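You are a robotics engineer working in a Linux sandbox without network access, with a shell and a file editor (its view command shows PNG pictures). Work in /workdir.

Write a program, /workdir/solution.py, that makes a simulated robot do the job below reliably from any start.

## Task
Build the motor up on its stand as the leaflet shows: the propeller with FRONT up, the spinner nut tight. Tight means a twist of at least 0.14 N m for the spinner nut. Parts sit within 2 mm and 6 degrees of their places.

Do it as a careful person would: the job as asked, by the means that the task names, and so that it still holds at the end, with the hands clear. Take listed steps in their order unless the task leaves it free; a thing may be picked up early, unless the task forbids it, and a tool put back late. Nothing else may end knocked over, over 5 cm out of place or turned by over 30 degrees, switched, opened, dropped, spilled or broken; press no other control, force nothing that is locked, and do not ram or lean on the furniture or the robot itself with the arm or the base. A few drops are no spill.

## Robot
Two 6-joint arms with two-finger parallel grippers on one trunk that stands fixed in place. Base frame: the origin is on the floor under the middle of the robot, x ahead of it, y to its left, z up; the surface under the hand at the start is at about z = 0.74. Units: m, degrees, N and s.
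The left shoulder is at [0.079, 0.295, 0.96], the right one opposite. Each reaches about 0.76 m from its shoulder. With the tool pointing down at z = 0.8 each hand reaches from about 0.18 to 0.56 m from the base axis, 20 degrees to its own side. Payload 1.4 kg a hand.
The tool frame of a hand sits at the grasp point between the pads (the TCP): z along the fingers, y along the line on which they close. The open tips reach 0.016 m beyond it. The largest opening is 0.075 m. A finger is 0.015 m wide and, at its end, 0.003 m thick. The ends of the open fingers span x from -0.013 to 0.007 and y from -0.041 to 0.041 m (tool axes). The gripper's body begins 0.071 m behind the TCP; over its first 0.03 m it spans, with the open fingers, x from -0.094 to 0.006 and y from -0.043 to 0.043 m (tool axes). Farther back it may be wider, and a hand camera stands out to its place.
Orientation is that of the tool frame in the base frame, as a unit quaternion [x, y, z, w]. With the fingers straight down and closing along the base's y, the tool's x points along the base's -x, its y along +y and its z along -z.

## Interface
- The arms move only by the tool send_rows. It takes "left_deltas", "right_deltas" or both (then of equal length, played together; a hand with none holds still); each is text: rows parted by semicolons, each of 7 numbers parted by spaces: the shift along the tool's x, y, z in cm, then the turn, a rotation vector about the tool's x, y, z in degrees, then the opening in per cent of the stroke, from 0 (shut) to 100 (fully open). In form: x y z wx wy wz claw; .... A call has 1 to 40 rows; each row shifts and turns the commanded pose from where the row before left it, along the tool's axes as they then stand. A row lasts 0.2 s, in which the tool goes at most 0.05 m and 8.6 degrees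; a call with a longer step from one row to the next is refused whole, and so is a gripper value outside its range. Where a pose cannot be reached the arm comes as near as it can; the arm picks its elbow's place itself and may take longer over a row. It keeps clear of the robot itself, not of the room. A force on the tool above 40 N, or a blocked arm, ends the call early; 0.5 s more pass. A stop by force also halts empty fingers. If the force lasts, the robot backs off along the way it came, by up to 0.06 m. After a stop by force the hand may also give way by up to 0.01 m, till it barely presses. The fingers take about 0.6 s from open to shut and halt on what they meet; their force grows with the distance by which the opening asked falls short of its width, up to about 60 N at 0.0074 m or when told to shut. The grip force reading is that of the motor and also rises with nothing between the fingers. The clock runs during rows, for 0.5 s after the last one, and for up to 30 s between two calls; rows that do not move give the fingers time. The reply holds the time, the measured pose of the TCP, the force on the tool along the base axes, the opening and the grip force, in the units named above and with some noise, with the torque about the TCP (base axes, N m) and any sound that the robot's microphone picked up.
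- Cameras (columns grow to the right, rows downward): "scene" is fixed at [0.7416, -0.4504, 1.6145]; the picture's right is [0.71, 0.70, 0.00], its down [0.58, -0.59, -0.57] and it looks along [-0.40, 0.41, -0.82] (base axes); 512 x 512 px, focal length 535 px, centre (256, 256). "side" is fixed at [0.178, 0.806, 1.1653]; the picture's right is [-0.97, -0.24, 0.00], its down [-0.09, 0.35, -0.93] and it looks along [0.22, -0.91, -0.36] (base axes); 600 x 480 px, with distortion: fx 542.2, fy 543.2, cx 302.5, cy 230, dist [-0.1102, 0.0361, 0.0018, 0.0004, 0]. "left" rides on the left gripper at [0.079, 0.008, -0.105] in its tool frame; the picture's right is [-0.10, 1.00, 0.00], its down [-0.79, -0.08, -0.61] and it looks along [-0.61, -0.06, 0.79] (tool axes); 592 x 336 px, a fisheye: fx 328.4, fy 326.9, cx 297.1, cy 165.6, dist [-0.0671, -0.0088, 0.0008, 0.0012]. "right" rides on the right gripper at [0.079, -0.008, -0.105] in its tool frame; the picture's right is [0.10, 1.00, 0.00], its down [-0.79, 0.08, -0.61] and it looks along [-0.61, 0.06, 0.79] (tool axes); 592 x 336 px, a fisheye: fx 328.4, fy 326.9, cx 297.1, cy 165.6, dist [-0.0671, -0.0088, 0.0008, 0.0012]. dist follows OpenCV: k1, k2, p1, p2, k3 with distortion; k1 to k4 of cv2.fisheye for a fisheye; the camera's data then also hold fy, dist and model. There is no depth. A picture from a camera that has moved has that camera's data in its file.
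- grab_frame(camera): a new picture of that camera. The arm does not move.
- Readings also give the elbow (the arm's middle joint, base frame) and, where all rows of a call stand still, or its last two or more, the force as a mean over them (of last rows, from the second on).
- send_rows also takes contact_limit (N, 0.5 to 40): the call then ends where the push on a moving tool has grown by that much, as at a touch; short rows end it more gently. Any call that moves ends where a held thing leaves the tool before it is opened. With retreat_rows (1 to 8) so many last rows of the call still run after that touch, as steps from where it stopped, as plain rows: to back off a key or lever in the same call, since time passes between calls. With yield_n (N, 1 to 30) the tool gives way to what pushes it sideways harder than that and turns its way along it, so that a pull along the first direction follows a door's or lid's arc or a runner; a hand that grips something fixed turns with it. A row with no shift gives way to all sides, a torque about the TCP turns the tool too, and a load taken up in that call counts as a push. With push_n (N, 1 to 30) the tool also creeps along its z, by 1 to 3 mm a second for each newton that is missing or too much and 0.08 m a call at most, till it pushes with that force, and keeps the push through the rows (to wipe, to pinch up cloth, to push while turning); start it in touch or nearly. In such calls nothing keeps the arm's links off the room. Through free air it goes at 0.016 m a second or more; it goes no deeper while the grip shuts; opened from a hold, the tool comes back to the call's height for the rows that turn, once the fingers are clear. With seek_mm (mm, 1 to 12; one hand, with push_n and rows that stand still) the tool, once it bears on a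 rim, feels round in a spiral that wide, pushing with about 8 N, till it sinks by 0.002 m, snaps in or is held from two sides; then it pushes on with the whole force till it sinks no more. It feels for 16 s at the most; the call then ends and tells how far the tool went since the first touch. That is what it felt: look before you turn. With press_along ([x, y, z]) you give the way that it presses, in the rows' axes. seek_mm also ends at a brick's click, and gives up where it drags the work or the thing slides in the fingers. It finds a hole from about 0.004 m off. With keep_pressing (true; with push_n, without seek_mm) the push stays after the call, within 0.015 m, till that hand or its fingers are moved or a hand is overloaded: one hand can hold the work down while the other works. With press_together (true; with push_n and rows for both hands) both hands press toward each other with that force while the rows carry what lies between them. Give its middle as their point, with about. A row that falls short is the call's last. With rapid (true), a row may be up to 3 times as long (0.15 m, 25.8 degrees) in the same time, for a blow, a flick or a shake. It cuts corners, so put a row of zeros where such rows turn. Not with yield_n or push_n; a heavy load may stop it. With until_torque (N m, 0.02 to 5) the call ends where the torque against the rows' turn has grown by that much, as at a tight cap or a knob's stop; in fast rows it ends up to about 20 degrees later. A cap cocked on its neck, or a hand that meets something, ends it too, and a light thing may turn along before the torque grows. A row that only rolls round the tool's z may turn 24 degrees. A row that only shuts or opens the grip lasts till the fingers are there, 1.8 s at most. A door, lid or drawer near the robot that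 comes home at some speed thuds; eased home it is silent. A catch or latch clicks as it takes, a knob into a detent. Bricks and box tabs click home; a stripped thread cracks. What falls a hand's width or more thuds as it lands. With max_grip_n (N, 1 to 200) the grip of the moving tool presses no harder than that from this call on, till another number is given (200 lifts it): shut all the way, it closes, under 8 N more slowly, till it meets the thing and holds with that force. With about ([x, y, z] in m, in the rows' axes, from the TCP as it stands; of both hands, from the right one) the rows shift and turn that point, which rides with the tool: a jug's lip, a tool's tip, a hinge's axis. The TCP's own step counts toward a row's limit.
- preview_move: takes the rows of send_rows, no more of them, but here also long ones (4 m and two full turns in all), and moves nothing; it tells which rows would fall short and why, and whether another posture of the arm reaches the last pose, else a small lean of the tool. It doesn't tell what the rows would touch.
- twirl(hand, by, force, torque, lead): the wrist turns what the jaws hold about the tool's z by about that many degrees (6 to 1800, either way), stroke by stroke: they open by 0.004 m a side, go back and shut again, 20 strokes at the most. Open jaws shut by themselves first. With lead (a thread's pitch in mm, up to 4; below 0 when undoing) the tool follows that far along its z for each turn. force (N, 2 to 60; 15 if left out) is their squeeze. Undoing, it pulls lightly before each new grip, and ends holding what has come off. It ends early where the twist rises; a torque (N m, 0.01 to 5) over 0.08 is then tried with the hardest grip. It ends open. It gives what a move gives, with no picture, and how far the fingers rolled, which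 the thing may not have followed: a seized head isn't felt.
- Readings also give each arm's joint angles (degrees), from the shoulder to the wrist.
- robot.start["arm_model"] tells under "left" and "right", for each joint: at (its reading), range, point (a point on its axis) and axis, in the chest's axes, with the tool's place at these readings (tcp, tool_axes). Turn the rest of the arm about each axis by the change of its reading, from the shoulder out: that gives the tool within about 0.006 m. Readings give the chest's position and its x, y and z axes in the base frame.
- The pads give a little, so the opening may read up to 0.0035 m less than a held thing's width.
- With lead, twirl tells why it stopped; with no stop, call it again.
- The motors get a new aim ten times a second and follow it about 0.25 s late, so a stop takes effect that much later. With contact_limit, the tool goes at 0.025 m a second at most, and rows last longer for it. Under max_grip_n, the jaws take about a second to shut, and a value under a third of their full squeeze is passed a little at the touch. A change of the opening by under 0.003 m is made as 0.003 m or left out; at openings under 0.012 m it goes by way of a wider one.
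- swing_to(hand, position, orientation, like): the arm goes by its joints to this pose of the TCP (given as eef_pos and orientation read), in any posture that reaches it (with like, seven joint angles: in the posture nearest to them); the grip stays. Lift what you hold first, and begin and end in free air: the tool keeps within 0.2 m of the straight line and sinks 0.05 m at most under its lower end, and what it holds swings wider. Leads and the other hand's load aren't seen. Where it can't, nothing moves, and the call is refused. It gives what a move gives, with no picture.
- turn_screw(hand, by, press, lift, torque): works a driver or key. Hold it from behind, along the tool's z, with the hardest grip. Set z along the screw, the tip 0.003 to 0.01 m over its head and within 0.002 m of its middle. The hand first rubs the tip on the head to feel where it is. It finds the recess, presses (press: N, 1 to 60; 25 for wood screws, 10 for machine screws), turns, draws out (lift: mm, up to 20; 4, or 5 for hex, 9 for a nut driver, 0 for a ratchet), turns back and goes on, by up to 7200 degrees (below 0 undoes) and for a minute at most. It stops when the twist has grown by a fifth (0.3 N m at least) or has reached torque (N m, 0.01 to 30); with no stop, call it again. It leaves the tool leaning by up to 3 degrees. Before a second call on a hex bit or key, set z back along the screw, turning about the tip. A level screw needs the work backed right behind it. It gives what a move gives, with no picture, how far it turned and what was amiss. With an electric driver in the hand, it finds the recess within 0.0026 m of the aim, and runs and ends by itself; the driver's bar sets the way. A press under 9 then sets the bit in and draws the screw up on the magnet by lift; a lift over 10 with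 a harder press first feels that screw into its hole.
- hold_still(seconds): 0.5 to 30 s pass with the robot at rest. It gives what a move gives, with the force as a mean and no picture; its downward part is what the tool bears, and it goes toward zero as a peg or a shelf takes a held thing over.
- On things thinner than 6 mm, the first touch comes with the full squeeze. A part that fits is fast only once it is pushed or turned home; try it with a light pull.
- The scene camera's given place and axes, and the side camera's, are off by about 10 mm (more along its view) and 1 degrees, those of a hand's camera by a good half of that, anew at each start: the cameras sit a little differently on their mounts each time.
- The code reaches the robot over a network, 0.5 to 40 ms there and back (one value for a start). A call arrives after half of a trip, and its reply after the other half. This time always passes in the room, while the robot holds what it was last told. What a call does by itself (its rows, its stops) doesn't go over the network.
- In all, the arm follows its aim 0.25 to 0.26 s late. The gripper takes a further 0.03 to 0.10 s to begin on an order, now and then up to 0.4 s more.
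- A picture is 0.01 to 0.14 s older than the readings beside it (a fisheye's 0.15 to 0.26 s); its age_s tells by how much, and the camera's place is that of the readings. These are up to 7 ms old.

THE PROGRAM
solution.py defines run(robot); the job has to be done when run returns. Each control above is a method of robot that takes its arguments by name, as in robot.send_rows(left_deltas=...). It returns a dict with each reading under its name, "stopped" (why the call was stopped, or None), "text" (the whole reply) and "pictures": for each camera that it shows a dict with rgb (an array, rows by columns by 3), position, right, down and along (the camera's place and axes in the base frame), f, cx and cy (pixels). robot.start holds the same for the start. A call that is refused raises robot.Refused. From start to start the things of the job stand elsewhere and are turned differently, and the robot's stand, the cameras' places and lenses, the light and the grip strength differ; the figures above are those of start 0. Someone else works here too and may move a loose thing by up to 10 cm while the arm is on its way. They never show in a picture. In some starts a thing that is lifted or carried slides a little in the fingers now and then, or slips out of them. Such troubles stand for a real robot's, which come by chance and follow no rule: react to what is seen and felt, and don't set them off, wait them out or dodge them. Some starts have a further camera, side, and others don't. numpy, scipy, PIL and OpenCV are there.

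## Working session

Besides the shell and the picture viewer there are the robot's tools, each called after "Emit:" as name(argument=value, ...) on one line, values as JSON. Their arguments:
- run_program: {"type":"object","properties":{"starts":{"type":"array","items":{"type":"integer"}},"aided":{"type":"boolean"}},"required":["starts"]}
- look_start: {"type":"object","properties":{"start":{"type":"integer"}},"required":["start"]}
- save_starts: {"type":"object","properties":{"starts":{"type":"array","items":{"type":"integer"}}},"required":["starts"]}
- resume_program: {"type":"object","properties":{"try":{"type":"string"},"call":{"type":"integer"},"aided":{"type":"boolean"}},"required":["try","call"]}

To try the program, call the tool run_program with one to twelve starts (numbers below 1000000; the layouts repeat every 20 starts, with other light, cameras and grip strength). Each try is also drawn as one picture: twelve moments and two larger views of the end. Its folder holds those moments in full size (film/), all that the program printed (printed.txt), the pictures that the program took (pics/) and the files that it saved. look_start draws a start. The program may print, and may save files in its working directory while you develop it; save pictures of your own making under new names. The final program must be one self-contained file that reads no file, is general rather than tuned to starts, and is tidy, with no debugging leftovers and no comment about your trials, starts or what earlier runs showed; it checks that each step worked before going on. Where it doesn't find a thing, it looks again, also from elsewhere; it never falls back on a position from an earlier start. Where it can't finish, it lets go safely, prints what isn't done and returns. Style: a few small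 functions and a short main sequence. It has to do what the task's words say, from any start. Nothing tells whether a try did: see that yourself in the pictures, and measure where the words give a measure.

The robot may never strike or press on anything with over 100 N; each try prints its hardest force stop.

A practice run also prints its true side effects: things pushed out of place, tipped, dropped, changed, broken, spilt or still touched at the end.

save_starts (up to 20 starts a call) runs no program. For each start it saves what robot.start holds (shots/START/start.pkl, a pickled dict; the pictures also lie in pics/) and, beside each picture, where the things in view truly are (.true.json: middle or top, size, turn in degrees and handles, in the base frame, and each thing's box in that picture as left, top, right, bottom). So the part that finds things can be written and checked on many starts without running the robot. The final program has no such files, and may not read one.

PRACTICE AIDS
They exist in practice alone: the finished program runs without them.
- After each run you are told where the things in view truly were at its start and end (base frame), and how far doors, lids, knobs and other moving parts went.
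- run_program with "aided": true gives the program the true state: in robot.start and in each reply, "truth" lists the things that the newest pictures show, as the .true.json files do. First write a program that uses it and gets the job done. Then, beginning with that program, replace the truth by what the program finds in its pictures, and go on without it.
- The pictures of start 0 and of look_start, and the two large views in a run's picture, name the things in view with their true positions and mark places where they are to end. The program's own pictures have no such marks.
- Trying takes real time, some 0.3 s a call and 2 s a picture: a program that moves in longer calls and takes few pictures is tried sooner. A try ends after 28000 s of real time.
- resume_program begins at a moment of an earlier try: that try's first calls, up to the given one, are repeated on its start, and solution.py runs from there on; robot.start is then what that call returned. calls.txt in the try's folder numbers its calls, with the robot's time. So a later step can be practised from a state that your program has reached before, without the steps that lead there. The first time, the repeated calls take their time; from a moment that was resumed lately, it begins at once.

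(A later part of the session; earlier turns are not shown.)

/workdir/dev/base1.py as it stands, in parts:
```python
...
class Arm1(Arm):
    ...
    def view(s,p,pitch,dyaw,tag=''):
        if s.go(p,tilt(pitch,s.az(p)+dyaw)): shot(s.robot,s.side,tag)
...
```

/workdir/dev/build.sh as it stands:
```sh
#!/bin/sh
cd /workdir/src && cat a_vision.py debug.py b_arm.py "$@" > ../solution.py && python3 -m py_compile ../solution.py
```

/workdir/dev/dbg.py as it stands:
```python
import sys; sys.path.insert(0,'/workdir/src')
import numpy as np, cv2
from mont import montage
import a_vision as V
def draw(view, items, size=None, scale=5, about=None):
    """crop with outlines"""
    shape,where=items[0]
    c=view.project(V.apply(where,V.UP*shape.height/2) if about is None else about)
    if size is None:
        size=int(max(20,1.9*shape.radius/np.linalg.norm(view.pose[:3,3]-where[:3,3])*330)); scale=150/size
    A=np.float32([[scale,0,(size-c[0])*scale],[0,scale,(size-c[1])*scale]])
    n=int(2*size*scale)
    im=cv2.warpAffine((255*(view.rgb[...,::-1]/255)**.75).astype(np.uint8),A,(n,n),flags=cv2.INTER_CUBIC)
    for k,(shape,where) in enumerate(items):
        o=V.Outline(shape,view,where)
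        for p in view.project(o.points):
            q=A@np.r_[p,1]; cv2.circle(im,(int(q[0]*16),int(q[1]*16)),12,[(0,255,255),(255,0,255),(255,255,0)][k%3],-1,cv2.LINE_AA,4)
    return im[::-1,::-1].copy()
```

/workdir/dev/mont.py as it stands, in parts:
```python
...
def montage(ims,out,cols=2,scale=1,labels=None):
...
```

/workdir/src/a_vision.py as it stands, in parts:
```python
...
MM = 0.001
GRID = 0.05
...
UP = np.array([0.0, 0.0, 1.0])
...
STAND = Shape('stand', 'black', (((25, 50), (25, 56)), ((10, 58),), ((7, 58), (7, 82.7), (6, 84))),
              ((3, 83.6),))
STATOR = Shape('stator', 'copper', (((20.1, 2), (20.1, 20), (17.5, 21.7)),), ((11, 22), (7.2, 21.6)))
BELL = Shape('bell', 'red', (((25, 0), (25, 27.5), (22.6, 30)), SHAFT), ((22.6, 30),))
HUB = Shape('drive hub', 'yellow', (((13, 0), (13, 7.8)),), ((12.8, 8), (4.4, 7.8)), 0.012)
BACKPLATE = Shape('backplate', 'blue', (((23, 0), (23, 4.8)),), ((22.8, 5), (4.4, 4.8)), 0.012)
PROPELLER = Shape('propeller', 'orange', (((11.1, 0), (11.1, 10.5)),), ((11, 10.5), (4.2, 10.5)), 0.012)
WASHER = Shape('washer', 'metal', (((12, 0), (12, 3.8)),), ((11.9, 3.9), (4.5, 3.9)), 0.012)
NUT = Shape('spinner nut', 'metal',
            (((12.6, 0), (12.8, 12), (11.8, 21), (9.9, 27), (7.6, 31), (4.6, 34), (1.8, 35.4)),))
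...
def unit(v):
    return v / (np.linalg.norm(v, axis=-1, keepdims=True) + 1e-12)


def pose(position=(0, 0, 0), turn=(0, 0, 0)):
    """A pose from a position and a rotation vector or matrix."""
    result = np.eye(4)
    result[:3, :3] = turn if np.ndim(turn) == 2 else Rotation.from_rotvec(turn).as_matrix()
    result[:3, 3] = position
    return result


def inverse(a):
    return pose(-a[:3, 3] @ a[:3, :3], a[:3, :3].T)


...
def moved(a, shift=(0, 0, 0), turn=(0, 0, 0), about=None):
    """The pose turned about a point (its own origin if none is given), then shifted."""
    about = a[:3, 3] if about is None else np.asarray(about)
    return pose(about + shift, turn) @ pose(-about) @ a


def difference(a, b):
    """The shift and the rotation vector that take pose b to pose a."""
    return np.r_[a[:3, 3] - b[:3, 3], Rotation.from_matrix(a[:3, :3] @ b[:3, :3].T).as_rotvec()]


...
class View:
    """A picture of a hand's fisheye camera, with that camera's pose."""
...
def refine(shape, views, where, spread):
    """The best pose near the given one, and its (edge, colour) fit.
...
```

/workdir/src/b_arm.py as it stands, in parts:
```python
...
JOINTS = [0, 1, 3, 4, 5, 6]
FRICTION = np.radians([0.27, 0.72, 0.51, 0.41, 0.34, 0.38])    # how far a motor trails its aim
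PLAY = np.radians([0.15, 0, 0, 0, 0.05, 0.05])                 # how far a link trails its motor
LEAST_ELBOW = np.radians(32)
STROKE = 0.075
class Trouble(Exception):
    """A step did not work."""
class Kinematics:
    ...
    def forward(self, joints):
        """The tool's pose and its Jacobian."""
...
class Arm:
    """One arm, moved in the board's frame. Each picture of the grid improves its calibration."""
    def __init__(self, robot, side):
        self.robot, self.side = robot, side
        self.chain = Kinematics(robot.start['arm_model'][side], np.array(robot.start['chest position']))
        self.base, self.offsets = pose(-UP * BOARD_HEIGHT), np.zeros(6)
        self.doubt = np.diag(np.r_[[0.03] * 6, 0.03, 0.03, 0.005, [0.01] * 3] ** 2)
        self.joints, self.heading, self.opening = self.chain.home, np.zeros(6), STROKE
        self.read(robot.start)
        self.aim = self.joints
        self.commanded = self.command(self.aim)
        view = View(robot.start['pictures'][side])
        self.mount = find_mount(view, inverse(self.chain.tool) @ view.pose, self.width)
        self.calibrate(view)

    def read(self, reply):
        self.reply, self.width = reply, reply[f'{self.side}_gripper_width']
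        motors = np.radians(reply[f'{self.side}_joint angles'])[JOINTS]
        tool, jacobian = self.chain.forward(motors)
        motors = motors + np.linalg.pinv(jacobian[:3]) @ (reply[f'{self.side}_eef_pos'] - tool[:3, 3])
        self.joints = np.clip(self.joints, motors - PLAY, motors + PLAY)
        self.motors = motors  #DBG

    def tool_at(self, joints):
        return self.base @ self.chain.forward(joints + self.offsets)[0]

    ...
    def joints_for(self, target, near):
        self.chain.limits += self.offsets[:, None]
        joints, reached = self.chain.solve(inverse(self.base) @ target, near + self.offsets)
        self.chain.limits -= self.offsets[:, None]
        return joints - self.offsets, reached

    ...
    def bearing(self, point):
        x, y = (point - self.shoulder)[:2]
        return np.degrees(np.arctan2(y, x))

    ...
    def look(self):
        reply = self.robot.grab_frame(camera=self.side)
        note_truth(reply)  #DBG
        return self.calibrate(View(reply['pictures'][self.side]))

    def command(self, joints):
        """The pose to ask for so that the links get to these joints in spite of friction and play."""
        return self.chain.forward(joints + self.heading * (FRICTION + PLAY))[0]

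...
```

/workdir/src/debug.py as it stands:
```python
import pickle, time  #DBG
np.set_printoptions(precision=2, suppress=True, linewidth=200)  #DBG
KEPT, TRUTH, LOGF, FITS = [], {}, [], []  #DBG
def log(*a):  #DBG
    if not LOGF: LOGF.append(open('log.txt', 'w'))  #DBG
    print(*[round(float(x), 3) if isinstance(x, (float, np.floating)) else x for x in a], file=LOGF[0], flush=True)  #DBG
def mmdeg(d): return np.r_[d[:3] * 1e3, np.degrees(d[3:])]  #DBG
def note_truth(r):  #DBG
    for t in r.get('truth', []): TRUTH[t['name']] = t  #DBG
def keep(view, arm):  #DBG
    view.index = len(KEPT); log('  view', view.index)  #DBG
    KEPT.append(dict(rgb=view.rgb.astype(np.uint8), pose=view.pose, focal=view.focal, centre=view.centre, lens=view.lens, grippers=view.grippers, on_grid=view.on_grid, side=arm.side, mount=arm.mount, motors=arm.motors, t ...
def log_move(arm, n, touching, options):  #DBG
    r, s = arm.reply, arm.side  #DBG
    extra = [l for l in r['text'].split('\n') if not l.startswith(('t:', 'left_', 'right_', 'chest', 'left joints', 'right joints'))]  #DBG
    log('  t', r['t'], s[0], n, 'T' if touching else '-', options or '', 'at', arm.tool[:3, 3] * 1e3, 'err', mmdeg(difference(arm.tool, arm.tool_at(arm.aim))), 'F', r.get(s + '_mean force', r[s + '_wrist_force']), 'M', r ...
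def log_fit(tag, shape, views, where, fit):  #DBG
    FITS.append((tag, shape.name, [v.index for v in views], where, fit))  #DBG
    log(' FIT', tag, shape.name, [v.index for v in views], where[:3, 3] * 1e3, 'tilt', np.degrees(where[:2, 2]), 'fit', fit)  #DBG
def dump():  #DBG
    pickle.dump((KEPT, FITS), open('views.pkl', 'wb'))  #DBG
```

```bash
cd /workdir && python3 - <<'EOF'
s=open('src/b_arm.py').read()
s=s[:s.index("    def command(self, joints):")]
s=s.replace("FRICTION = np.radians([0.27, 0.72, 0.51, 0.41, 0.34, 0.38])    # how far a motor trails its aim\nPLAY = np.radians([0.15, 0, 0, 0, 0.05, 0.05])                 # how far a link trails its motor\n",
"FRICTION = np.radians([0.3, 0.75, 0.55, 0.42, 0.42, 0.38])    # how far each joint trails its aim\nPLAY = np.radians([0.2, 0.08, 0.08, 0.08, 0.1, 0.1])          # and how far it may stand from its reading\n")
s=s.replace("        self.commanded = self.command(self.aim)\n","        self.commanded = self.chain.tool\n")
s=s.replace("""        motors = np.radians(reply[f'{self.side}_joint angles'])[JOINTS]
        tool, jacobian = self.chain.forward(motors)
        motors = motors + np.linalg.pinv(jacobian[:3]) @ (reply[f'{self.side}_eef_pos'] - tool[:3, 3])
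        self.joints = np.clip(self.joints, motors - PLAY, motors + PLAY)
        self.motors = motors  #DBG
""","""        joints = np.radians(reply[f'{self.side}_joint angles'])[JOINTS]
        tool, jacobian = self.chain.forward(joints)
        self.joints = joints + np.linalg.pinv(jacobian[:3]) @ (reply[f'{self.side}_eef_pos'] - tool[:3, 3])
""")
s=s.replace("self.joints, self.heading, self.opening = self.chain.home, np.zeros(6), STROKE","self.heading, self.opening = np.zeros(6), STROKE")
s+='''    def send(self, commands, **options):
        """Sends joint positions as rows and waits for the arm to come to rest."""
        rows = []
        for joints in [*commands, commands[-1], commands[-1]]:
            step = difference(inverse(self.commanded) @ self.chain.forward(joints)[0], np.eye(4))
            shift, turn = np.round(step[:3] * 100, 2), np.round(np.degrees(step[3:]), 1)
            self.commanded = self.commanded @ pose(shift / 100, np.radians(turn))
            rows.append(' '.join(f'{v:.2f}' for v in (*shift, *turn, 100 * self.opening / STROKE)))
        self.doubt[:6, :6] += np.diag(PLAY ** 2)
        for first in range(0, len(rows), 40):
            self.read(self.robot.send_rows(**{f'{self.side}_deltas': '; '.join(rows[first:first + 40])}, **options))
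            log_move(self, len(rows), options)  #DBG
            if self.reply['stopped']:
                self.aim, self.heading = self.joints, np.zeros(6)
                self.catch_up(1)
                raise Trouble(self.reply['stopped'])

    def catch_up(self, share):
        """In free air: lets the next move make up for a share of what the last one missed."""
        self.commanded = self.chain.forward(self.aim + self.heading * FRICTION + share * (self.joints - self.aim))[0]

    def line(self, targets, speed):
        """Joint positions, one a row, along straight lines through the poses."""
        path = [self.aim]
        for target in targets:
            start = self.tool_at(path[-1])
            way = difference(target, start)
            count = int(max(np.linalg.norm(way[:3]) / (0.2 * speed), np.linalg.norm(way[3:]) / 0.1)) + 1
            for share in np.arange(1, count + 1) / count:
                path.append(self.joints_for(moved(start, way[:3] * share, way[3:] * share), path[-1])[0])
        return path[1:]

    def move(self, *targets, speed=0.15, **options):
        """Goes along straight lines, each joint's aim leading it by its friction."""
        commands = []
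        for joints in self.line(targets, speed):
            self.heading = np.clip(self.heading + 6 * (joints - self.aim) / FRICTION, -1, 1)
            self.aim = joints
            commands.append(joints + self.heading * FRICTION)
        self.send(commands, **options)

    def wiggle(self, target, speed=0.05, size=2.3):
        """Goes a short way while shaking the joints less and less, which frees them of their friction."""
        path = self.line([target], speed)
        sizes = np.r_[[size] * len(path), np.linspace(size, 0.8, 7), 0]
        swings = sizes * (-1) ** np.arange(len(sizes))[::-1]
        self.aim, self.heading = path[-1], np.zeros(6)
        self.send(np.array(path + path[-1:] * 8) + np.outer(swings, FRICTION * [1, -1, 1, -1, 1, 1]))

    def settle(self, target):
        self.wiggle(target)
        self.catch_up(np.clip(np.linalg.norm(difference(self.tool, target)[:3]) / (3 * MM), 0.3, 1))

    def grip(self, opening, **options):
        self.opening = min(opening, STROKE)
        self.send([self.aim + self.heading * FRICTION], **options)
'''
open('src/b_arm.py','w').write(s)
s=open('src/debug.py').read()
s=s.replace("motors=arm.motors","motors=arm.joints").replace("def log_move(arm, n, touching, options)","def log_move(arm, n, options)").replace("'T' if touching else '-'","sys._getframe(2).f_code.co_name").replace("import pickle, time","import pickle, time, sys")
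open('src/debug.py','w').write(s)
EOF
cat > src/x3.py <<'EOF'


def hand(point, pitch, yaw, at=(0, 0, 0)):
    turn = Rotation.from_euler('yz', [180 - pitch, yaw], degrees=True).as_matrix()
    return pose(point - turn @ at, turn)

TIP=np.array([0.001,0,0.016])
NAMES={STAND:'motor stand',STATOR:'wound stator',BELL:'motor bell',HUB:'drive hub',BACKPLATE:'spinner backplate',PROPELLER:'large propeller',WASHER:'propeller washer',NUT:'spinner nut'}
def tr(shape):
    t=TRUTH[NAMES[shape]]; return np.r_[np.array(t['centre'][:2])+SHIFT,t['foot_top_z'][0]-.752]
def fitv(tag,shape,views,where,spread):
    w,f=refine(shape,views,where,spread); log_fit(tag,shape,views,w,f); log('   truth',tr(shape)*1e3,TRUTH[NAMES[shape]]['tilt'],TRUTH[NAMES[shape]]['yaw']); return w
def pick(A,shape,tip,pitch,yaw=None):
    p=tr(shape); yaw=A.bearing(p) if yaw is None else yaw
    A.opening=STROKE
    A.move(hand(p+UP*0.14,pitch,yaw,TIP),hand(p+UP*(0.08 if shape is BELL else shape.height+.03),pitch,yaw,TIP)); v0=A.look()
    p=tr(shape)
    A.opening=min(STROKE,2*shape.radius+.024)
    A.move(hand(p+UP*(shape.height+.015),pitch,yaw,TIP)); A.settle(hand(p+UP*(shape.height+.012),pitch,yaw,TIP)); v=A.look()
    w=fitv('find',shape,[v],pose(tr(shape)),(3,0,0))
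    G=hand(w[:3,3]+UP*tip*MM,pitch,yaw,TIP)
    for i in range(4):
        A.settle(G)
        if np.abs(difference(A.tool,G)[:3]).max()<0.8*MM: break
    A.grip(0,max_grip_n=30)
    w=fitv('gripped',shape,[A.look()],w,(1.5,0.3,1))
    held=inverse(A.tool)@w; log('held',held[:3,3]*1e3)
    A.move(moved(A.tool,UP*.025),speed=.03); A.move(moved(A.tool,UP*(.15-(A.tool@held)[2,3])))
    return held
def hover(A,shape,held,axis,entry,pitch,yaw=None):
    yaw=A.bearing(axis) if yaw is None else yaw
    def over(z):
        H=hand(axis,pitch,yaw); w=H@held
        return moved(H,axis+UP*z-w[:3,3],np.cross(w[:3,2],UP),w[:3,3])
    A.move(over(.15),over(entry+.02)); A.settle(over(entry+.012))
    v=A.look(); w=fitv('carried',shape,[v],A.tool@held,(1.5,1.5,3)); log('held change',mmdeg(difference(inverse(A.tool)@w,held)))
    for i in range(8):
        J=A.chain.forward(A.joints)[1]; d=J[:3,1]+np.cross(J[3:,1],A.tool[:3,:3]@held[:3,3]); d/=-d[2]
        A.settle(moved(over(entry),-d*.004))
        if i==0: A.look()
        w=A.tool@held; miss=(w[:3,3]+d*(w[2,3]-entry)-axis)[:2]; log('miss',miss*1e3)
        if np.linalg.norm(miss)<.5*MM: break
    fitv('hover',shape,[A.look()],A.tool@held,(1.5,1.5,3))
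    A.aim=A.aim+np.eye(6)[1]*0.012/-J[2,1]; A.heading=np.eye(6)[1]
    A.send([A.aim+A.heading*(FRICTION-0.012/-J[2,1]*k) for k in np.linspace(1,0,8)])
    z=(A.tool@held)[2,3]; print(shape.name,'tries',i,'entered',round((entry-z)*1e3,1),end=' ')
    for size in (2.3,3,4,5):
        if z>entry-.003:
            A.wiggle(over(entry-.007),size=size); z=(A.tool@held)[2,3]; print('wig',round((entry-z)*1e3,1),end=' ')
    return over
def place(A,shape,held,axis,entry,seat,pitch,yaw=None):
    over=hover(A,shape,held,axis,entry,pitch,yaw)
    A.wiggle(over(seat-.008),speed=.02,size=1.8); print('down',round((A.tool@held)[2,3]*1e3,1),end=' ')
    A.wiggle(over(seat-.025),speed=.02,size=1.8); print('down',round((A.tool@held)[2,3]*1e3,1),end=' ')
    A.look()
    A.wiggle(A.tool,size=1)
    A.grip(2*shape.radius+.016)
    A.move(moved(A.tool,UP*.03),speed=.05); v=A.look(); w=fitv('seated',shape,[v],pose(axis+UP*seat),(0.2,3,1))
    A.move(moved(A.tool,UP*(.17-A.tool[2,3]))); print('seat',(w[:3,3]-axis)*1e3,(tr(shape)-axis)*1e3)
def park(A):
    A.move(hand(A.shoulder*[1,1,0]+[.3,0,.19],10,0))
def setup(robot):
    global SHIFT
    note_truth(robot.start)
    L, R = Arm(robot, 'left'), Arm(robot, 'right')
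    for A in (L,R): A.look()
    note_truth(robot.grab_frame(camera='scene'))
    b=np.array(TRUTH['motor board']['centre'])[:2]; SHIFT=np.round(b/GRID)*GRID-b
    for A in (L,R):
        e=(A.tool-A.chain.tool)[:2,3]-SHIFT; A.base[:2,3]-=np.round(e/GRID)*GRID
    return L,R
def run(robot):
    try:
        L,R=setup(robot); views=[]
        for A in (R,L):
            s=tr(STAND); u=unit((s-A.shoulder)*[1,1,0])
            A.move(hand(s-u*.05+UP*.16,10,A.bearing(s))); views.append(A.look()); 
            if A is R: park(A)
        axis=fitv('stand',STAND,views,pose(tr(STAND)),(2,0,0))[:3,3]
        P=15
        place(L,STATOR,pick(L,STATOR,6,P),axis,.084,.058,P)
        place(L,BELL,pick(L,BELL,10,P),axis,.082,.057,P)
        place(L,HUB,pick(L,HUB,1.5,P),axis,.124,.087,P); park(L)
        place(R,BACKPLATE,pick(R,BACKPLATE,-2,P),axis,.124,.095,P)
        place(R,PROPELLER,pick(R,PROPELLER,2,P,15),axis,.124,.100,P,15)
        place(R,WASHER,pick(R,WASHER,-1.5,P),axis,.124,.1105,P,15); park(R)
    finally:
        dump()
EOF
dev/build.sh x3.py
cat > dev/fits.py <<'EOF'
"""python3 dev/fits.py RUN [all|fits|i,j,k] : draw fits or whole views"""
import sys,pickle,glob; sys.path.insert(0,'/workdir/dev')
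from dbg import *
from a_vision import *
SH={s.name:s for s in (STAND,STATOR,BELL,HUB,BACKPLATE,PROPELLER,WASHER,NUT)}
def load(run):
    K,F=pickle.load(open(glob.glob(f'/workdir/runs/{run}*/views.pkl' if '_' not in run else f'/workdir/runs/{run}/views.pkl')[0],'rb')); vs=[]
    for i,k in enumerate(K):
        v=View.__new__(View); v.__dict__.update(k); v.rgb=v.rgb.astype(np.float32); v.index=i; vs.append(v)
    return vs,F
if __name__=='__main__':
    vs,F=load(sys.argv[1]); what=sys.argv[2] if len(sys.argv)>2 else 'fits'
    if what[0].isdigit() or what=='all':
        idx=range(len(vs)) if what=='all' else [j for p in what.split(',') for j in (range(int(p.split('-')[0]),min(len(vs),int(p.split('-')[-1])+1)))]
        cols=2 if len(idx)<5 else 3 if len(idx)<13 else 4 if len(idx)<25 else 6
        montage([(255*(vs[i].rgb[::-1,::-1,::-1]/255)**.75).astype(np.uint8) for i in idx],'/workdir/view/a.png',cols,1500/cols/592,[f'{i}{vs[i].side[0]}' for i in idx])
    else:
        ims=[];lab=[]
        for tag,name,idx,w,f in F:
            if what=='fits' or what in tag+' '+name:
                for i in idx[-2:]: ims.append(draw(vs[i],[(SH[name],w)])); lab.append(f'{i} {tag} {f[0]:.2f} {f[1]:.2f}')
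        cols=8 if len(ims)>15 else 5
        montage(ims,'/workdir/view/a.png',cols,5/cols,lab)
EOF
```

```text
(no output)
```

Emit:
run_program(starts=[4,0], aided=true)

```text
start 4: the program ran to its end; ended at 344 s after 184 calls; force stops 0; side effects: none; picture: runs/010_start4/film.png
truly, at the start (base frame, m): wound stator middle [0.342, 0.325, 0.763], turned -179.0 degrees; motor bell middle [0.52, 0.276, 0.785], turned 153.0 degrees; drive hub middle [0.328, 0.175, 0.768], turned -90.0 degrees; spinner backplate middle [0.328, -0.205, 0.766], turned -90.0 degrees; large propeller middle [0.453, -0.25, 0.769], turned -90.0 degrees; propeller washer middle [0.328, -0.285, 0.766], turned -90.0 degrees; spinner nut middle [0.443, 0.315, 0.77], turned -90.0 degrees; motor stand middle [0.368, -0.015, 0.794], turned -90.0 degrees; motor board middle [0.358, -0.015, 0.755], turned -90.0 degrees; motor leaflet middle [0.674, -0.117, 0.873], turned -87.0 degrees
truly, at the end (base frame, m): wound stator middle [0.369, -0.015, 0.821], turned 130.0 degrees; motor bell middle [0.368, -0.015, 0.844], turned 112.0 degrees; drive hub middle [0.368, -0.015, 0.845], turned -110.0 degrees; spinner backplate middle [0.368, -0.016, 0.851], turned -65.0 degrees; large propeller middle [0.465, 0.008, 0.757], turned -84.0 degrees; propeller washer middle [0.368, -0.015, 0.856], turned -79.0 degrees; spinner nut middle [0.443, 0.315, 0.77], turned -90.0 degrees; motor stand middle [0.368, -0.015, 0.794], turned -90.0 degrees; motor board middle [0.358, -0.015, 0.755], turned -90.0 degrees; trailing edge strip middle [0.58, -0.528, 0.755], turned 6.0 degrees; motor leaflet middle [0.674, -0.117, 0.873], turned -87.0 degrees; top spar middle [0.583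, -0.58, 0.756], turned 0.0 degrees; leading edge dowel middle [0.583, -0.614, 0.756], turned 0.0 degrees; rear spar middle [0.582, -0.646, 0.757], turned 0.0 degrees
stator tries 1 entered 7.8 down 57.0 down 56.1 seat [-0.65  1.24 58.92] [-0.19 -0.26 58.  ]
bell tries 1 entered 5.3 down 58.4 down 57.2 seat [ 0.48 -0.18 58.98] [ 0.81 -0.26 59.  ]
drive hub tries 0 entered 7.3 down 88.1 down 86.8 seat [ 0.93 -1.17 88.06] [ 0.81 -1.26 89.  ]
backplate tries 2 entered 7.7 down 94.8 down 93.7 seat [ 0.32  0.71 96.63] [ 0.81  0.74 97.  ]
propeller tries 4 entered 1.3 wig 0.3 wig 0.4 wig 0.4 wig 0.2 down 121.2 down 98.0 seat [ -0.94   0.68 123.23] [18.81  7.74 90.  ]
washer tries 0 entered 1.6 wig 5.7 down 104.9 down 102.7 seat [  0.24  -0.59 101.95] [ -0.19  -0.26 102.  ]

start 0: the program crashed; ended at 250 s after 134 calls; force stops 0; side effects: none; picture: runs/010_start0/film.png
truly, at the start (base frame, m): wound stator middle [0.404, 0.335, 0.763], turned -24.0 degrees; motor bell middle [0.52, 0.202, 0.785], turned -134.0 degrees; drive hub middle [0.328, 0.125, 0.768], turned -90.0 degrees; spinner backplate middle [0.328, -0.255, 0.766], turned -90.0 degrees; large propeller middle [0.453, -0.3, 0.769], turned -90.0 degrees; propeller washer middle [0.328, -0.335, 0.766], turned -90.0 degrees; spinner nut middle [0.443, 0.265, 0.77], turned -90.0 degrees; motor stand middle [0.368, -0.065, 0.794], turned -90.0 degrees; motor board middle [0.358, -0.065, 0.755], turned -90.0 degrees; motor leaflet middle [0.675, -0.104, 0.873], turned -96.0 degrees
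truly, at the end (base frame, m): wound stator middle [0.369, -0.066, 0.821], turned -84.0 degrees; motor bell middle [0.369, -0.066, 0.844], turned -179.0 degrees; drive hub middle [0.369, -0.065, 0.845], turned -107.0 degrees; spinner backplate middle [0.369, -0.066, 0.851], turned -64.0 degrees; large propeller middle [0.453, -0.299, 0.77], turned -87.0 degrees; propeller washer middle [0.328, -0.335, 0.766], turned -90.0 degrees; spinner nut middle [0.443, 0.265, 0.77], turned -90.0 degrees; motor stand middle [0.369, -0.065, 0.794], turned -90.0 degrees; motor board middle [0.358, -0.065, 0.755], turned -90.0 degrees; motor leaflet middle [0.675, -0.104, 0.873], turned -96.0 degrees; trailing edge strip middle [0.58, -0.578, 0.755], turned 6.0 degrees; top spar middle [0.583, -0.63, 0.756], turned 0.0 degrees; leading edge dowel middle [0.583, -0.664, 0.756], turned 0.0 degrees; biplane board middle [0.528, -0.065, 0.514], turned -90.0 degrees; rear spar middle [0.581, -0.696, 0.757], turned 0.0 degrees; small propeller middle [0.479, 0.27, 0.532], turned -90.0 degrees
stator tries 1 entered 8.3 down 57.3 down 55.3 seat [-0.09  0.53 58.11] [-0.27 -0.23 58.  ]
bell tries 3 entered 4.7 down 62.6 down 58.9 seat [ 0.56  0.06 58.8 ] [-0.27 -0.23 59.  ]
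drive hub tries 6 entered 6.5 down 88.7 down 87.4 seat [ 1.37  0.02 88.72] [ 0.73 -0.23 89.  ]
backplate tries 0 entered 8.7 down 95.4 down 94.6 seat [ 1.26 -0.17 96.04] [ 0.73 -1.23 97.  ]
Traceback (most recent call last):
  File "solution.py", line 680, in run
    place(R,PROPELLER,pick(R,PROPELLER,2,P,15),axis,.124,.100,P,15)
                      ~~~~^^^^^^^^^^^^^^^^^^^^
  File "solution.py", line 623, in pick
    A.move(moved(A.tool,UP*.025),speed=.03); A.move(moved(A.tool,UP*(.15-(A.tool@held)[2,3])))
    ~~~~~~^^^^^^^^^^^^^^^^^^^^^^^^^^^^^^^^^
  File "solution.py", line 579, in move
    self.send(commands, **options)
    ~~~~~~~~~^^^^^^^^^^^^^^^^^^^^^
  File "solution.py", line 555, in send
    raise Trouble(self.reply['stopped'])
<run_path>.Trouble: stopped in row 8 (right hand): the held thing left the tool; the commanded pose is now the measured one
```

```bash
cd /workdir && python3 dev/fits.py 010_start4; grep -E "FIT|held|truth" runs/010_start4/log.txt | cut -c1-130 | tail -66
```

```text
   truth [357.   4.  92.] 1 130.0
held change [-0.05  0.    0.56  0.04  0.7  -0.  ]
 FIT hover stator [11] [361.62  -0.75  88.05] tilt [ 0.24 -0.47] fit [0.65 0.11]
   truth [361.   0.  89.] 0 130.0
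 FIT seated stator [13] [359.53   1.5   58.92] tilt [ 0.37 -1.57] fit [0.54 0.45]
   truth [360.   0.  58.] 0 130.0
 FIT find bell [15] [512.26 291.5    0.  ] tilt [0. 0.] fit [0.8  0.62]
   truth [512. 291.   0.] 0 153.0
 FIT gripped bell [16] [512.28 291.01  -0.14] tilt [ 0.37 -0.02] fit [0.86 0.59]
   truth [512. 291.   0.] 0 153.0
held [ 4.73 -0.1  25.98]
 FIT carried bell [17] [357.84   2.45  89.8 ] tilt [ 0.59 -1.11] fit [0.78 0.65]
   truth [358.   2.  90.] 1 110.0
held change [-0.23  0.03  0.41 -0.12  0.18  0.03]
 FIT hover bell [19] [360.84  -0.89  84.87] tilt [ 0.2  -0.34] fit [0.78 0.65]
   truth [361.  -1.  85.] 0 110.0
 FIT seated bell [21] [360.66   0.08  58.98] tilt [-0.04 -0.21] fit [0.81 0.71]
   truth [361.   0.  59.] 0 111.0
 FIT find drive hub [23] [320.06 190.19  12.  ] tilt [0. 0.] fit [0.96 0.9 ]
   truth [320. 190.  12.] 0 -90.0
 FIT gripped drive hub [24] [321.61 188.43  10.28] tilt [-0.26  1.39] fit [0.96 0.67]
   truth [320. 189.  12.] 1 -90.0
held [-0.84 -0.28 19.35]
 FIT carried drive hub [25] [361.13  -0.62 133.93] tilt [-1.61  0.05] fit [0.84 0.95]
   truth [359.   2. 136.] 1 -110.0
held change [-1.12 -0.11  1.6  -1.07 -1.23  0.24]
 FIT hover drive hub [27] [361.69  -1.44 126.95] tilt [-2.06  0.16] fit [0.87 0.94]
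   truth [359.   1. 130.] 1 -110.0
 FIT seated drive hub [29] [361.12  -0.91  88.06] tilt [0.16 0.21] fit [0.59 0.66]
   truth [361.  -1.  89.] 0 -110.0
 FIT find backplate [31] [ 319.96 -189.82   12.  ] tilt [0. 0.] fit [0.85 1.  ]
   truth [ 320. -190.   12.] 0 -90.0
 FIT gripped backplate [32] [ 321.39 -189.44   10.54] tilt [-1.65 -0.13] fit [0.72 0.74]
   truth [ 320. -190.   12.] 1 -90.0
held [-0.7   0.21 15.51]
 FIT carried backplate [33] [359.83  -3.11 135.47] tilt [-0.36  0.85] fit [0.81 1.  ]
   truth [359.  -4. 136.] 2 -67.0
held change [-0.13 -0.12  0.18  0.88 -0.08 -0.2 ]
 FIT hover backplate [35] [360.15   1.43 128.98] tilt [-0.22  0.58] fit [0.82 1.  ]
   truth [359.   0. 129.] 2 -67.0
 FIT seated backplate [37] [360.51   0.96  96.63] tilt [-0.33 -0.03] fit [0.76 0.89]
   truth [361.   1.  97.] 0 -67.0
 FIT find propeller [39] [ 445.42 -234.67   12.  ] tilt [0. 0.] fit [0.71 0.72]
   truth [ 445. -235.   12.] 0 -90.0
 FIT gripped propeller [40] [ 448.27 -233.94    9.22] tilt [-2.25 -1.41] fit [0.68 0.78]
   truth [ 446. -234.   10.] 0 -91.0
held [ 7.51 -2.59 28.99]
 FIT carried propeller [41] [357.28   1.75 123.14] tilt [-3.35 -3.82] fit [0.77 0.79]
   truth [354.   1. 123.] 1 -87.0
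held change [-0.31  3.21  1.02 -2.59 -5.02  0.61]
 FIT hover propeller [43] [358.98   5.11 123.02] tilt [-2.84 -4.41] fit [0.75 0.8 ]
   truth [356.   4. 124.] 1 -87.0
 FIT seated propeller [45] [359.25   0.94 123.23] tilt [-1.25  1.63] fit [0.11 0.51]
   truth [379.   8.  90.] 14 -88.0
 FIT find washer [47] [ 319.94 -269.78   12.  ] tilt [0. 0.] fit [0.89 0.99]
   truth [ 320. -270.   12.] 0 -90.0
 FIT gripped washer [48] [ 322.83 -269.39    9.45] tilt [-3.55  0.2 ] fit [0.88 0.91]
   truth [ 320. -270.   12.] 2 -90.0
held [-1.09  0.63 16.94]
 FIT carried washer [49] [362.54   0.72 133.68] tilt [-2.58  1.08] fit [0.72 0.74]
   truth [357.  -1. 138.] 4 -79.0
held change [-2.13 -0.55  2.82  1.5  -2.21 -0.31]
 FIT hover washer [51] [362.35   0.42 128.26] tilt [-1.27  1.31] fit [0.72 0.81]
   truth [359.  -1. 131.] 4 -79.0
 FIT seated washer [53] [360.42  -0.33 101.95] tilt [-0.28 -0.01] fit [0.69 0.86]
   truth [360.   0. 102.] 0 -79.0
```

View /workdir/view/a.png

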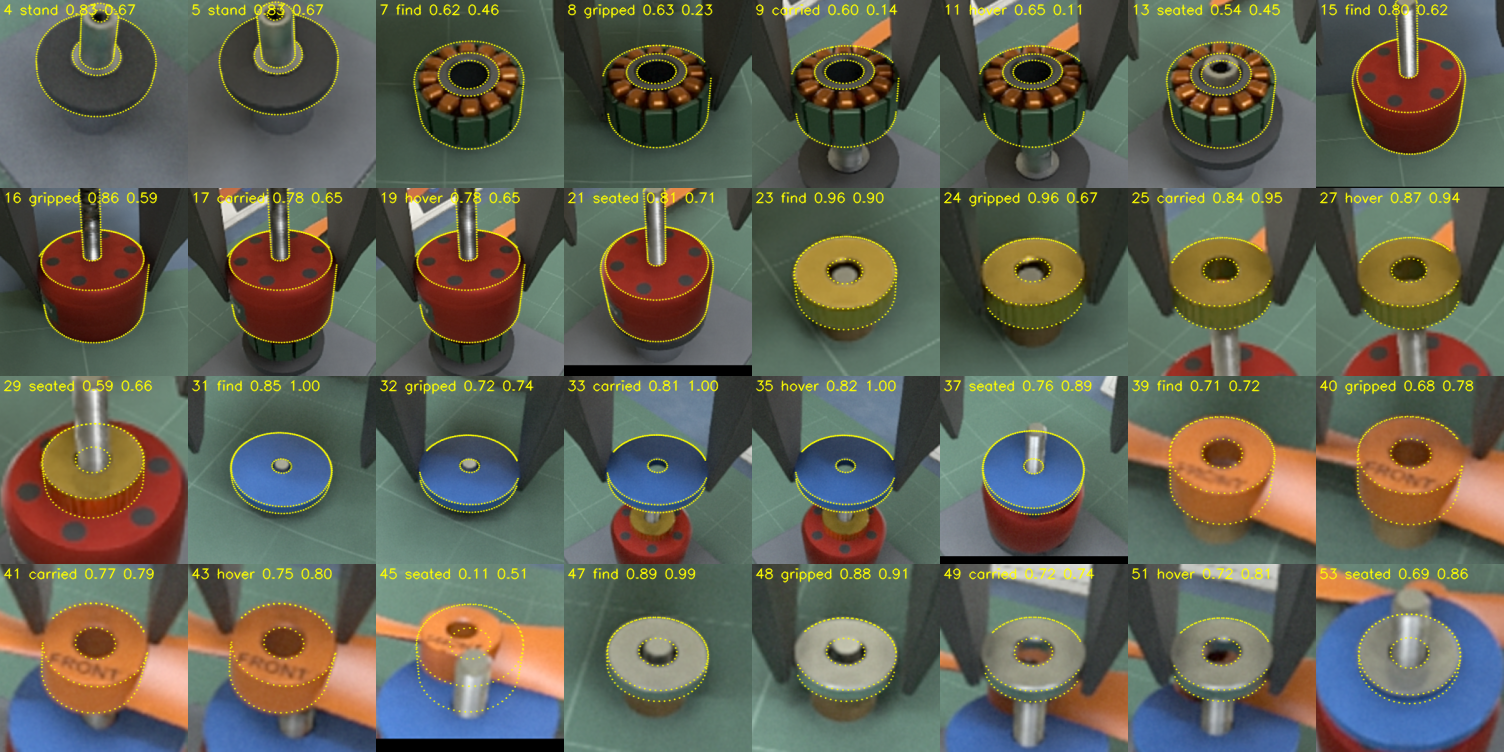

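```bash
cd /workdir && grep -n "FIT seated backplate" -A6 runs/010_start4/log.txt | cut -c1-220; grep -n "FIT hover bell" -B6 -A16 runs/010_start4/log.txt | cut -c1-220; awk '$2>215 && $2<240' runs/010_start4/calls.txt; grep grid runs/010_start4/log.txt | head -30 | cut -c1-150
```

```text
214: FIT seated backplate [37] [360.51   0.96  96.63] tilt [-0.33 -0.03] fit [0.76 0.89]
215-   truth [361.   1.  97.] 0 -67.0
216-  t 217.4 r 4 move  at [358.81  -2.68 168.82] err [ 1.07 -0.69 -1.18  0.16 -0.2  -0.1 ] F [-0.18, -0.11, -2.31] M [0.04, -0.01, -0.01] w 61.7 0.1 
217-  t 221.0 r 15 move  at [ 441.54 -236.94   68.5 ] err [-0.39 -1.12  0.29  0.   -0.15  0.01] F [0.01, 0.34, 1.87] M [-0.04, 0.01, -0.05] w 74.6 0.0 
218-  grid right (1767, np.float64(0.88)) miss [-0.23  1.94  2.18  0.07 -0.19  0.13] sd [0.21 0.17 0.14]
219-  view 38
220-  t 222.2 r 3 move  at [ 441.39 -237.01   52.67] err [-0.55 -1.18 -0.54 -0.05 -0.07  0.28] F [0.32, 0.41, 1.84] M [-0.02, 0.05, 0.04] w 50.8 0.0 
96-  view 18
97-miss [-0.37  0.88]
98-  t 96.5 l 11 wiggle  at [359.31   0.96 111.27] err [-0.05 -0.19 -1.03  0.18  0.07 -0.16] F [-2.47, 2.47, -2.7] M [0.03, -0.06, 0.02] w 49.4 26.7 
99-miss [ 0.13 -0.32]
100-  grid left (2562, np.float64(0.86)) miss [-0.25 -0.03  0.19 -0.02 -0.01 -0.  ] sd [0.24 0.18 0.15]
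101-  view 19
102: FIT hover bell [19] [360.84  -0.89  84.87] tilt [ 0.2  -0.34] fit [0.78 0.65]
103-   truth [361.  -1.  85.] 0 110.0
104-  t 99.4 l 10 hover  at [358.17   1.76 103.07] err [ 1.01 -1.5   2.56 -0.28 -0.47  0.01] F [-1.85, 1.9, -1.01] M [0.01, 0.05, 0.02] w 49.4 26.8 
105-  t 103.3 l 17 wiggle  at [358.54   1.55  84.65] err [ 0.02 -0.43  9.35 -0.09 -0.16  0.02] F [-0.53, 0.67, 2.72] M [0.02, 0.01, -0.02] w 49.4 27.3 
106-  t 106.9 l 15 wiggle  at [359.34   1.74  83.43] err [ 0.81 -0.23 25.13 -0.65 -0.49  0.23] F [-1.95, 2.46, 10.12] M [0.01, 0.02, 0.01] w 49.4 27.4 
107-  grid left (2742, np.float64(0.84)) miss [-0.29 -0.21  1.1  -0.02 -0.06 -0.08] sd [0.18 0.15 0.13]
108-  view 20
109-  t 110.1 l 13 wiggle  at [359.13   1.42  86.2 ] err [ 0.09 -0.11  1.69 -0.05  0.03 -0.1 ] F [-3.13, 3.14, -2.65] M [-0.06, -0.04, -0.02] w 49.4 26.2 
110-  t 111.4 l 3 grip  at [358.93   1.12  86.3 ] err [-0.11 -0.4   1.8  -0.01 -0.04 -0.05] F [-2.22, 2.41, -1.4] M [0.01, 0.04, -0.04] w 66.4 0.1 
111-  t 113.2 l 6 move  at [360.99  -1.92 120.05] err [ 2.05 -3.04  3.75 -0.74 -0.58 -0.05] F [0.1, 0.44, -2.4] M [-0.01, -0.05, -0.02] w 66.4 0.0 
112-  grid left (2615, np.float64(0.88)) miss [ 0.72  0.8  -1.53  0.01  0.11  0.17] sd [0.24 0.18 0.16]
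113-  view 21
114- FIT seated bell [21] [360.66   0.08  58.98] tilt [-0.04 -0.21] fit [0.81 0.71]
115-   truth [361.   0.  59.] 0 111.0
116-  t 115.1 l 4 move  at [363.19  -4.21 175.62] err [ 1.49 -3.07  5.62 -0.9  -0.68 -0.29] F [-1.1, 1.22, -2.22] M [-0.04, -0.05, -0.02] w 66.4 0.1 
117-  t 118.2 l 13 move  at [319.51 189.72  66.93] err [ 2.39 -1.63  1.42 -0.68 -0.57  0.13] F [0.15, -0.67, 1.96] M [0.0, 0.06, 0.02] w 75.0 0.0 
118-  grid left (4264, np.float64(0.88)) miss [ 0.57 -1.24  1.19 -0.04 -0.31 -0.17] sd [0.13 0.12 0.12]
117 215.7 s send_rows
118 215.7 s grab_frame
119 217.4 s send_rows
120 221.0 s send_rows
121 221.0 s grab_frame
122 222.2 s send_rows
123 224.9 s send_rows
124 224.9 s grab_frame
125 228.2 s send_rows
126 230.9 s send_rows
127 233.6 s send_rows
128 236.3 s send_rows
129 237.5 s send_rows
130 237.5 s grab_frame
131 239.9 s send_rows
  grid left (3145, np.float64(0.92)) miss [-6.59 17.41  1.42  2.07 -0.65  0.95] sd [0.39 0.36 0.27]
  grid right (3011, np.float64(0.96)) miss [-5.85  6.29 -0.21 -0.7   2.85 -0.34] sd [0.43 0.33 0.25]
  grid left (3200, np.float64(0.92)) miss [ 0.19 -0.03 -0.08 -0.01  0.01 -0.03] sd [0.38 0.33 0.29]
  grid right (3048, np.float64(0.95)) miss [-0.07 -0.18 -0.29  0.01 -0.01  0.01] sd [0.41 0.33 0.25]
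  grid right (2485, np.float64(0.93)) miss [-0.15 -0.21 -0.24 -0.27  0.19  0.44] sd [0.33 0.27 0.23]
  grid left (2987, np.float64(0.93)) miss [-3.89  0.21  0.    0.38 -0.12  0.23] sd [0.26 0.22 0.19]
  grid left (2610, np.float64(0.89)) miss [-1.33 -1.8  -0.15  0.13  0.02 -0.27] sd [0.14 0.14 0.16]
  grid left (2492, np.float64(0.89)) miss [-0.18  0.26 -0.48 -0.11 -0.04  0.07] sd [0.13 0.13 0.14]
  grid left (2283, np.float64(0.86)) miss [ 0.05  0.47 -0.36 -0.13  0.07  0.12] sd [0.13 0.11 0.13]
  grid left (2771, np.float64(0.86)) miss [-0.86 -0.28  0.4   0.19  0.02 -0.13] sd [0.22 0.18 0.15]
  grid left (2723, np.float64(0.84)) miss [-0.25 -0.33 -0.32  0.06  0.04 -0.07] sd [0.23 0.17 0.15]
  grid left (2705, np.float64(0.84)) miss [ 0.02  0.03  0.24  0.06 -0.07  0.09] sd [0.23 0.17 0.15]
  grid left (2888, np.float64(0.85)) miss [ 0.18 -0.23  1.28 -0.11 -0.04  0.04] sd [0.17 0.15 0.13]
  grid left (2966, np.float64(0.86)) miss [-0.64 -0.37 -1.67  0.15  0.04 -0.15] sd [0.22 0.17 0.15]
  grid left (928, np.float64(0.84)) miss [-0.14  0.9  -0.04 -0.21  0.05 -0.15] sd [0.64 0.28 0.39]
  grid left (1221, np.float64(0.82)) miss [-0.32  1.27 -1.05 -0.21  0.45  0.1 ] sd [0.3  0.16 0.2 ]
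  grid left (1450, np.float64(0.82)) miss [ 0.9  -0.87  0.21  0.01 -0.12 -0.08] sd [0.15 0.12 0.15]
  grid left (2541, np.float64(0.87)) miss [-0.5  -0.8   0.79  0.07 -0.25  0.04] sd [0.25 0.18 0.15]
  grid left (2559, np.float64(0.86)) miss [ 0.34  0.64 -0.08  0.01  0.02  0.07] sd [0.24 0.18 0.15]
  grid left (2562, np.float64(0.86)) miss [-0.25 -0.03  0.19 -0.02 -0.01 -0.  ] sd [0.24 0.18 0.15]
  grid left (2742, np.float64(0.84)) miss [-0.29 -0.21  1.1  -0.02 -0.06 -0.08] sd [0.18 0.15 0.13]
  grid left (2615, np.float64(0.88)) miss [ 0.72  0.8  -1.53  0.01  0.11  0.17] sd [0.24 0.18 0.16]
  grid left (4264, np.float64(0.88)) miss [ 0.57 -1.24  1.19 -0.04 -0.31 -0.17] sd [0.13 0.12 0.12]
  grid left (3942, np.float64(0.87)) miss [ 0.22  1.09 -0.63  0.05  0.06  0.3 ] sd [0.12 0.12 0.11]
  grid left (3778, np.float64(0.88)) miss [-0.05 -0.28 -0.16  0.05  0.05 -0.06] sd [0.11 0.11 0.11]
  grid left (2576, np.float64(0.93)) miss [-0.16  0.24  0.09 -0.03  0.09 -0.11] sd [0.33 0.23 0.2 ]
  grid left (2611, np.float64(0.92)) miss [-0.36 -0.07 -0.09 -0.03  0.08 -0.03] sd [0.31 0.22 0.19]
  grid left (2633, np.float64(0.93)) miss [-0.05  0.05  0.01 -0.02 -0.01  0.  ] sd [0.3  0.21 0.19]
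  grid left (2779, np.float64(0.9)) miss [-0.2  -0.31  2.16 -0.15 -0.09  0.  ] sd [0.22 0.17 0.14]
  grid left (2719, np.float64(0.91)) miss [-0.34 -0.01 -2.6   0.25  0.07 -0.13] sd [0.28 0.21 0.18]
```

```bash
cd /workdir && python3 - <<'EOF'
s=open('src/x3.py').read()
s=s[:s.index("def run(robot):")]
s=s.replace("w,(1.5,0.3,1))","w,(1.5,0,0))")
s=s.replace("    note_truth(robot.start)\n","""    print('arm_model' in robot.start, list(robot.start['pictures']))
    for h in ('left','right'):
        if h not in robot.start['pictures']: robot.start['pictures'][h]=robot.grab_frame(camera=h)['pictures'][h]
    if 'arm_model' not in robot.start: robot.start['arm_model']=pickle.load(open('/workdir/shots/4/start.pkl','rb'))['arm_model']
""")
s=s.replace("e=(A.tool-A.chain.tool)","e=(A.tool-A.chain.forward(A.joints)[0])")
s=s.replace("    fitv('hover',shape,[A.look()],A.tool@held,(1.5,1.5,3))","""    va,vb=A.look(),A.other.look(); vb.grippers+=va.grippers
    fitv('hover',shape,[va,vb],A.tool@held,(1.5,1.5,3))""")
s=s.replace("    return L,R","    L.other,R.other=R,L\n    return L,R")
s+='''
def observe(A,axis):
    u=unit((axis-A.shoulder)*[1,1,0]); A.opening=STROKE
    A.move(hand(axis-u*.16+UP*.15,30,A.bearing(axis))); return A.look()
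def state(): return [ (TRUTH[NAMES[s]]['yaw']) for s in (STAND,STATOR,BELL,HUB,BACKPLATE,PROPELLER,WASHER,NUT)], tr(NUT)*1e3,TRUTH[NAMES[NUT]]['tilt']
def stroke(A,axis,P,sweep=45):
    b=A.bearing(axis); p=axis+UP*(tr(NUT)[2]+.004)
    A.move(hand(p,P,b,TIP),hand(p,P,b+sweep,TIP)); A.settle(hand(p,P,b+sweep,TIP)); A.grip(0,max_grip_n=20)
    A.move(*[hand(p-UP*.002,P,b+a,TIP) for a in np.linspace(sweep,-sweep,5)]); r=A.reply
    A.look(); print(*state(),r[A.side+'_ft_torque'])
    A.grip(.04)
def run(robot):
    try:
        L,R=setup(robot)
        s=tr(STAND); axis=fitv('bell',BACKPLATE,[observe(L,s),R.look()],pose(tr(BACKPLATE)),(2,2,0))[:3,3]*[1,1,0]
        axis=s
        P=15
        place(R,PROPELLER,pick(R,PROPELLER,2,P,70),axis,.126,.102,P,70)
        place(R,WASHER,pick(R,WASHER,-1.5,P),axis,.126,.1125,P,70); park(L); observe(R,axis)
        held=pick(L,NUT,4,P); over=hover(L,NUT,held,axis,.126,P); R.look(); L.look(); print(*state())
        L.move(*[moved(over(.118),turn=-UP*a,about=axis) for a in (.4,.8)]); L.look(); print(*state()); R.look()
        L.grip(.04); R.look()
        for i in range(5): stroke(L,axis,P)
        R.look()
    finally:
        dump()
'''
open('src/x4.py','w').write(s)
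s=open('src/b_arm.py').read()
s=s.replace("self.commanded = self.chain.tool\n","self.commanded = self.chain.forward(self.joints)[0]\n").replace("inverse(self.chain.tool) @ view.pose","inverse(self.commanded) @ view.pose")
open('src/b_arm.py','w').write(s)
EOF
dev/build.sh x4.py
```

```text
(no output)
```

Emit:
resume_program(try="010_start4", call=119, aided=true)

```text
start 4: the program ran to its end; ended at 452 s after 131 calls; force stops 0; side effects: none; picture: runs/011_start4/film.png
truly, at the start (base frame, m): wound stator middle [0.342, 0.325, 0.763], turned -179.0 degrees; motor bell middle [0.52, 0.276, 0.785], turned 153.0 degrees; drive hub middle [0.328, 0.175, 0.768], turned -90.0 degrees; spinner backplate middle [0.328, -0.205, 0.766], turned -90.0 degrees; large propeller middle [0.453, -0.25, 0.769], turned -90.0 degrees; propeller washer middle [0.328, -0.285, 0.766], turned -90.0 degrees; spinner nut middle [0.443, 0.315, 0.77], turned -90.0 degrees; motor stand middle [0.368, -0.015, 0.794], turned -90.0 degrees; motor board middle [0.358, -0.015, 0.755], turned -90.0 degrees; motor leaflet middle [0.674, -0.117, 0.873], turned -87.0 degrees
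truly, at the end (base frame, m): wound stator middle [0.368, -0.015, 0.821], turned 130.0 degrees; motor bell middle [0.369, -0.015, 0.844], turned 23.0 degrees; drive hub middle [0.368, -0.016, 0.845], turned 159.0 degrees; spinner backplate middle [0.368, -0.016, 0.851], turned -156.0 degrees; large propeller middle [0.368, -0.016, 0.859], turned 179.0 degrees; propeller washer middle [0.368, -0.015, 0.867], turned -113.0 degrees; spinner nut middle [0.369, -0.015, 0.895], turned 88.0 degrees; motor stand middle [0.368, -0.015, 0.794], turned -90.0 degrees; motor board middle [0.358, -0.015, 0.755], turned -90.0 degrees; motor leaflet middle [0.674, -0.117, 0.873], turned -87.0 degrees
True []
propeller tries 4 entered 6.4 down 103.1 down 102.0 seat [  0.57   1.1  102.13] [  0.   0. 102.]
washer tries 2 entered 6.0 down 112.4 down 111.1 seat [  1.26   1.4  111.1 ] [  1.   0. 113.]
spinner nut tries 0 entered 1.5 wig 1.1 wig 1.2 wig 0.9 wig 0.9 [-90.0, 130.0, 113.0, -111.0, -66.0, -91.0, -23.0, -138.0] [360.   0. 125.] 0
[-90.0, 130.0, 81.0, -143.0, -98.0, -124.0, -56.0, 177.0] [360.   0. 125.] 0
[-90.0, 130.0, -6.0, 130.0, 175.0, 149.0, -143.0, 87.0] [361.   0. 125.] 0 [0.01, -0.08, 0.06]
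[-90.0, 130.0, -90.0, 45.0, 90.0, 65.0, 133.0, -3.0] [359.   0. 125.] 1 [0.05, -0.11, 0.05]
[-90.0, 130.0, -177.0, -41.0, 4.0, -21.0, 47.0, -92.0] [360.  -1. 125.] 0 [0.0, -0.06, 0.06]
[-90.0, 130.0, 95.0, -129.0, -84.0, -109.0, -41.0, 178.0] [361.   0. 125.] 0 [-0.04, -0.11, 0.07]
[-90.0, 130.0, 23.0, 159.0, -156.0, 179.0, -113.0, 88.0] [361.   0. 125.] 0 [0.03, -0.05, 0.08]
```

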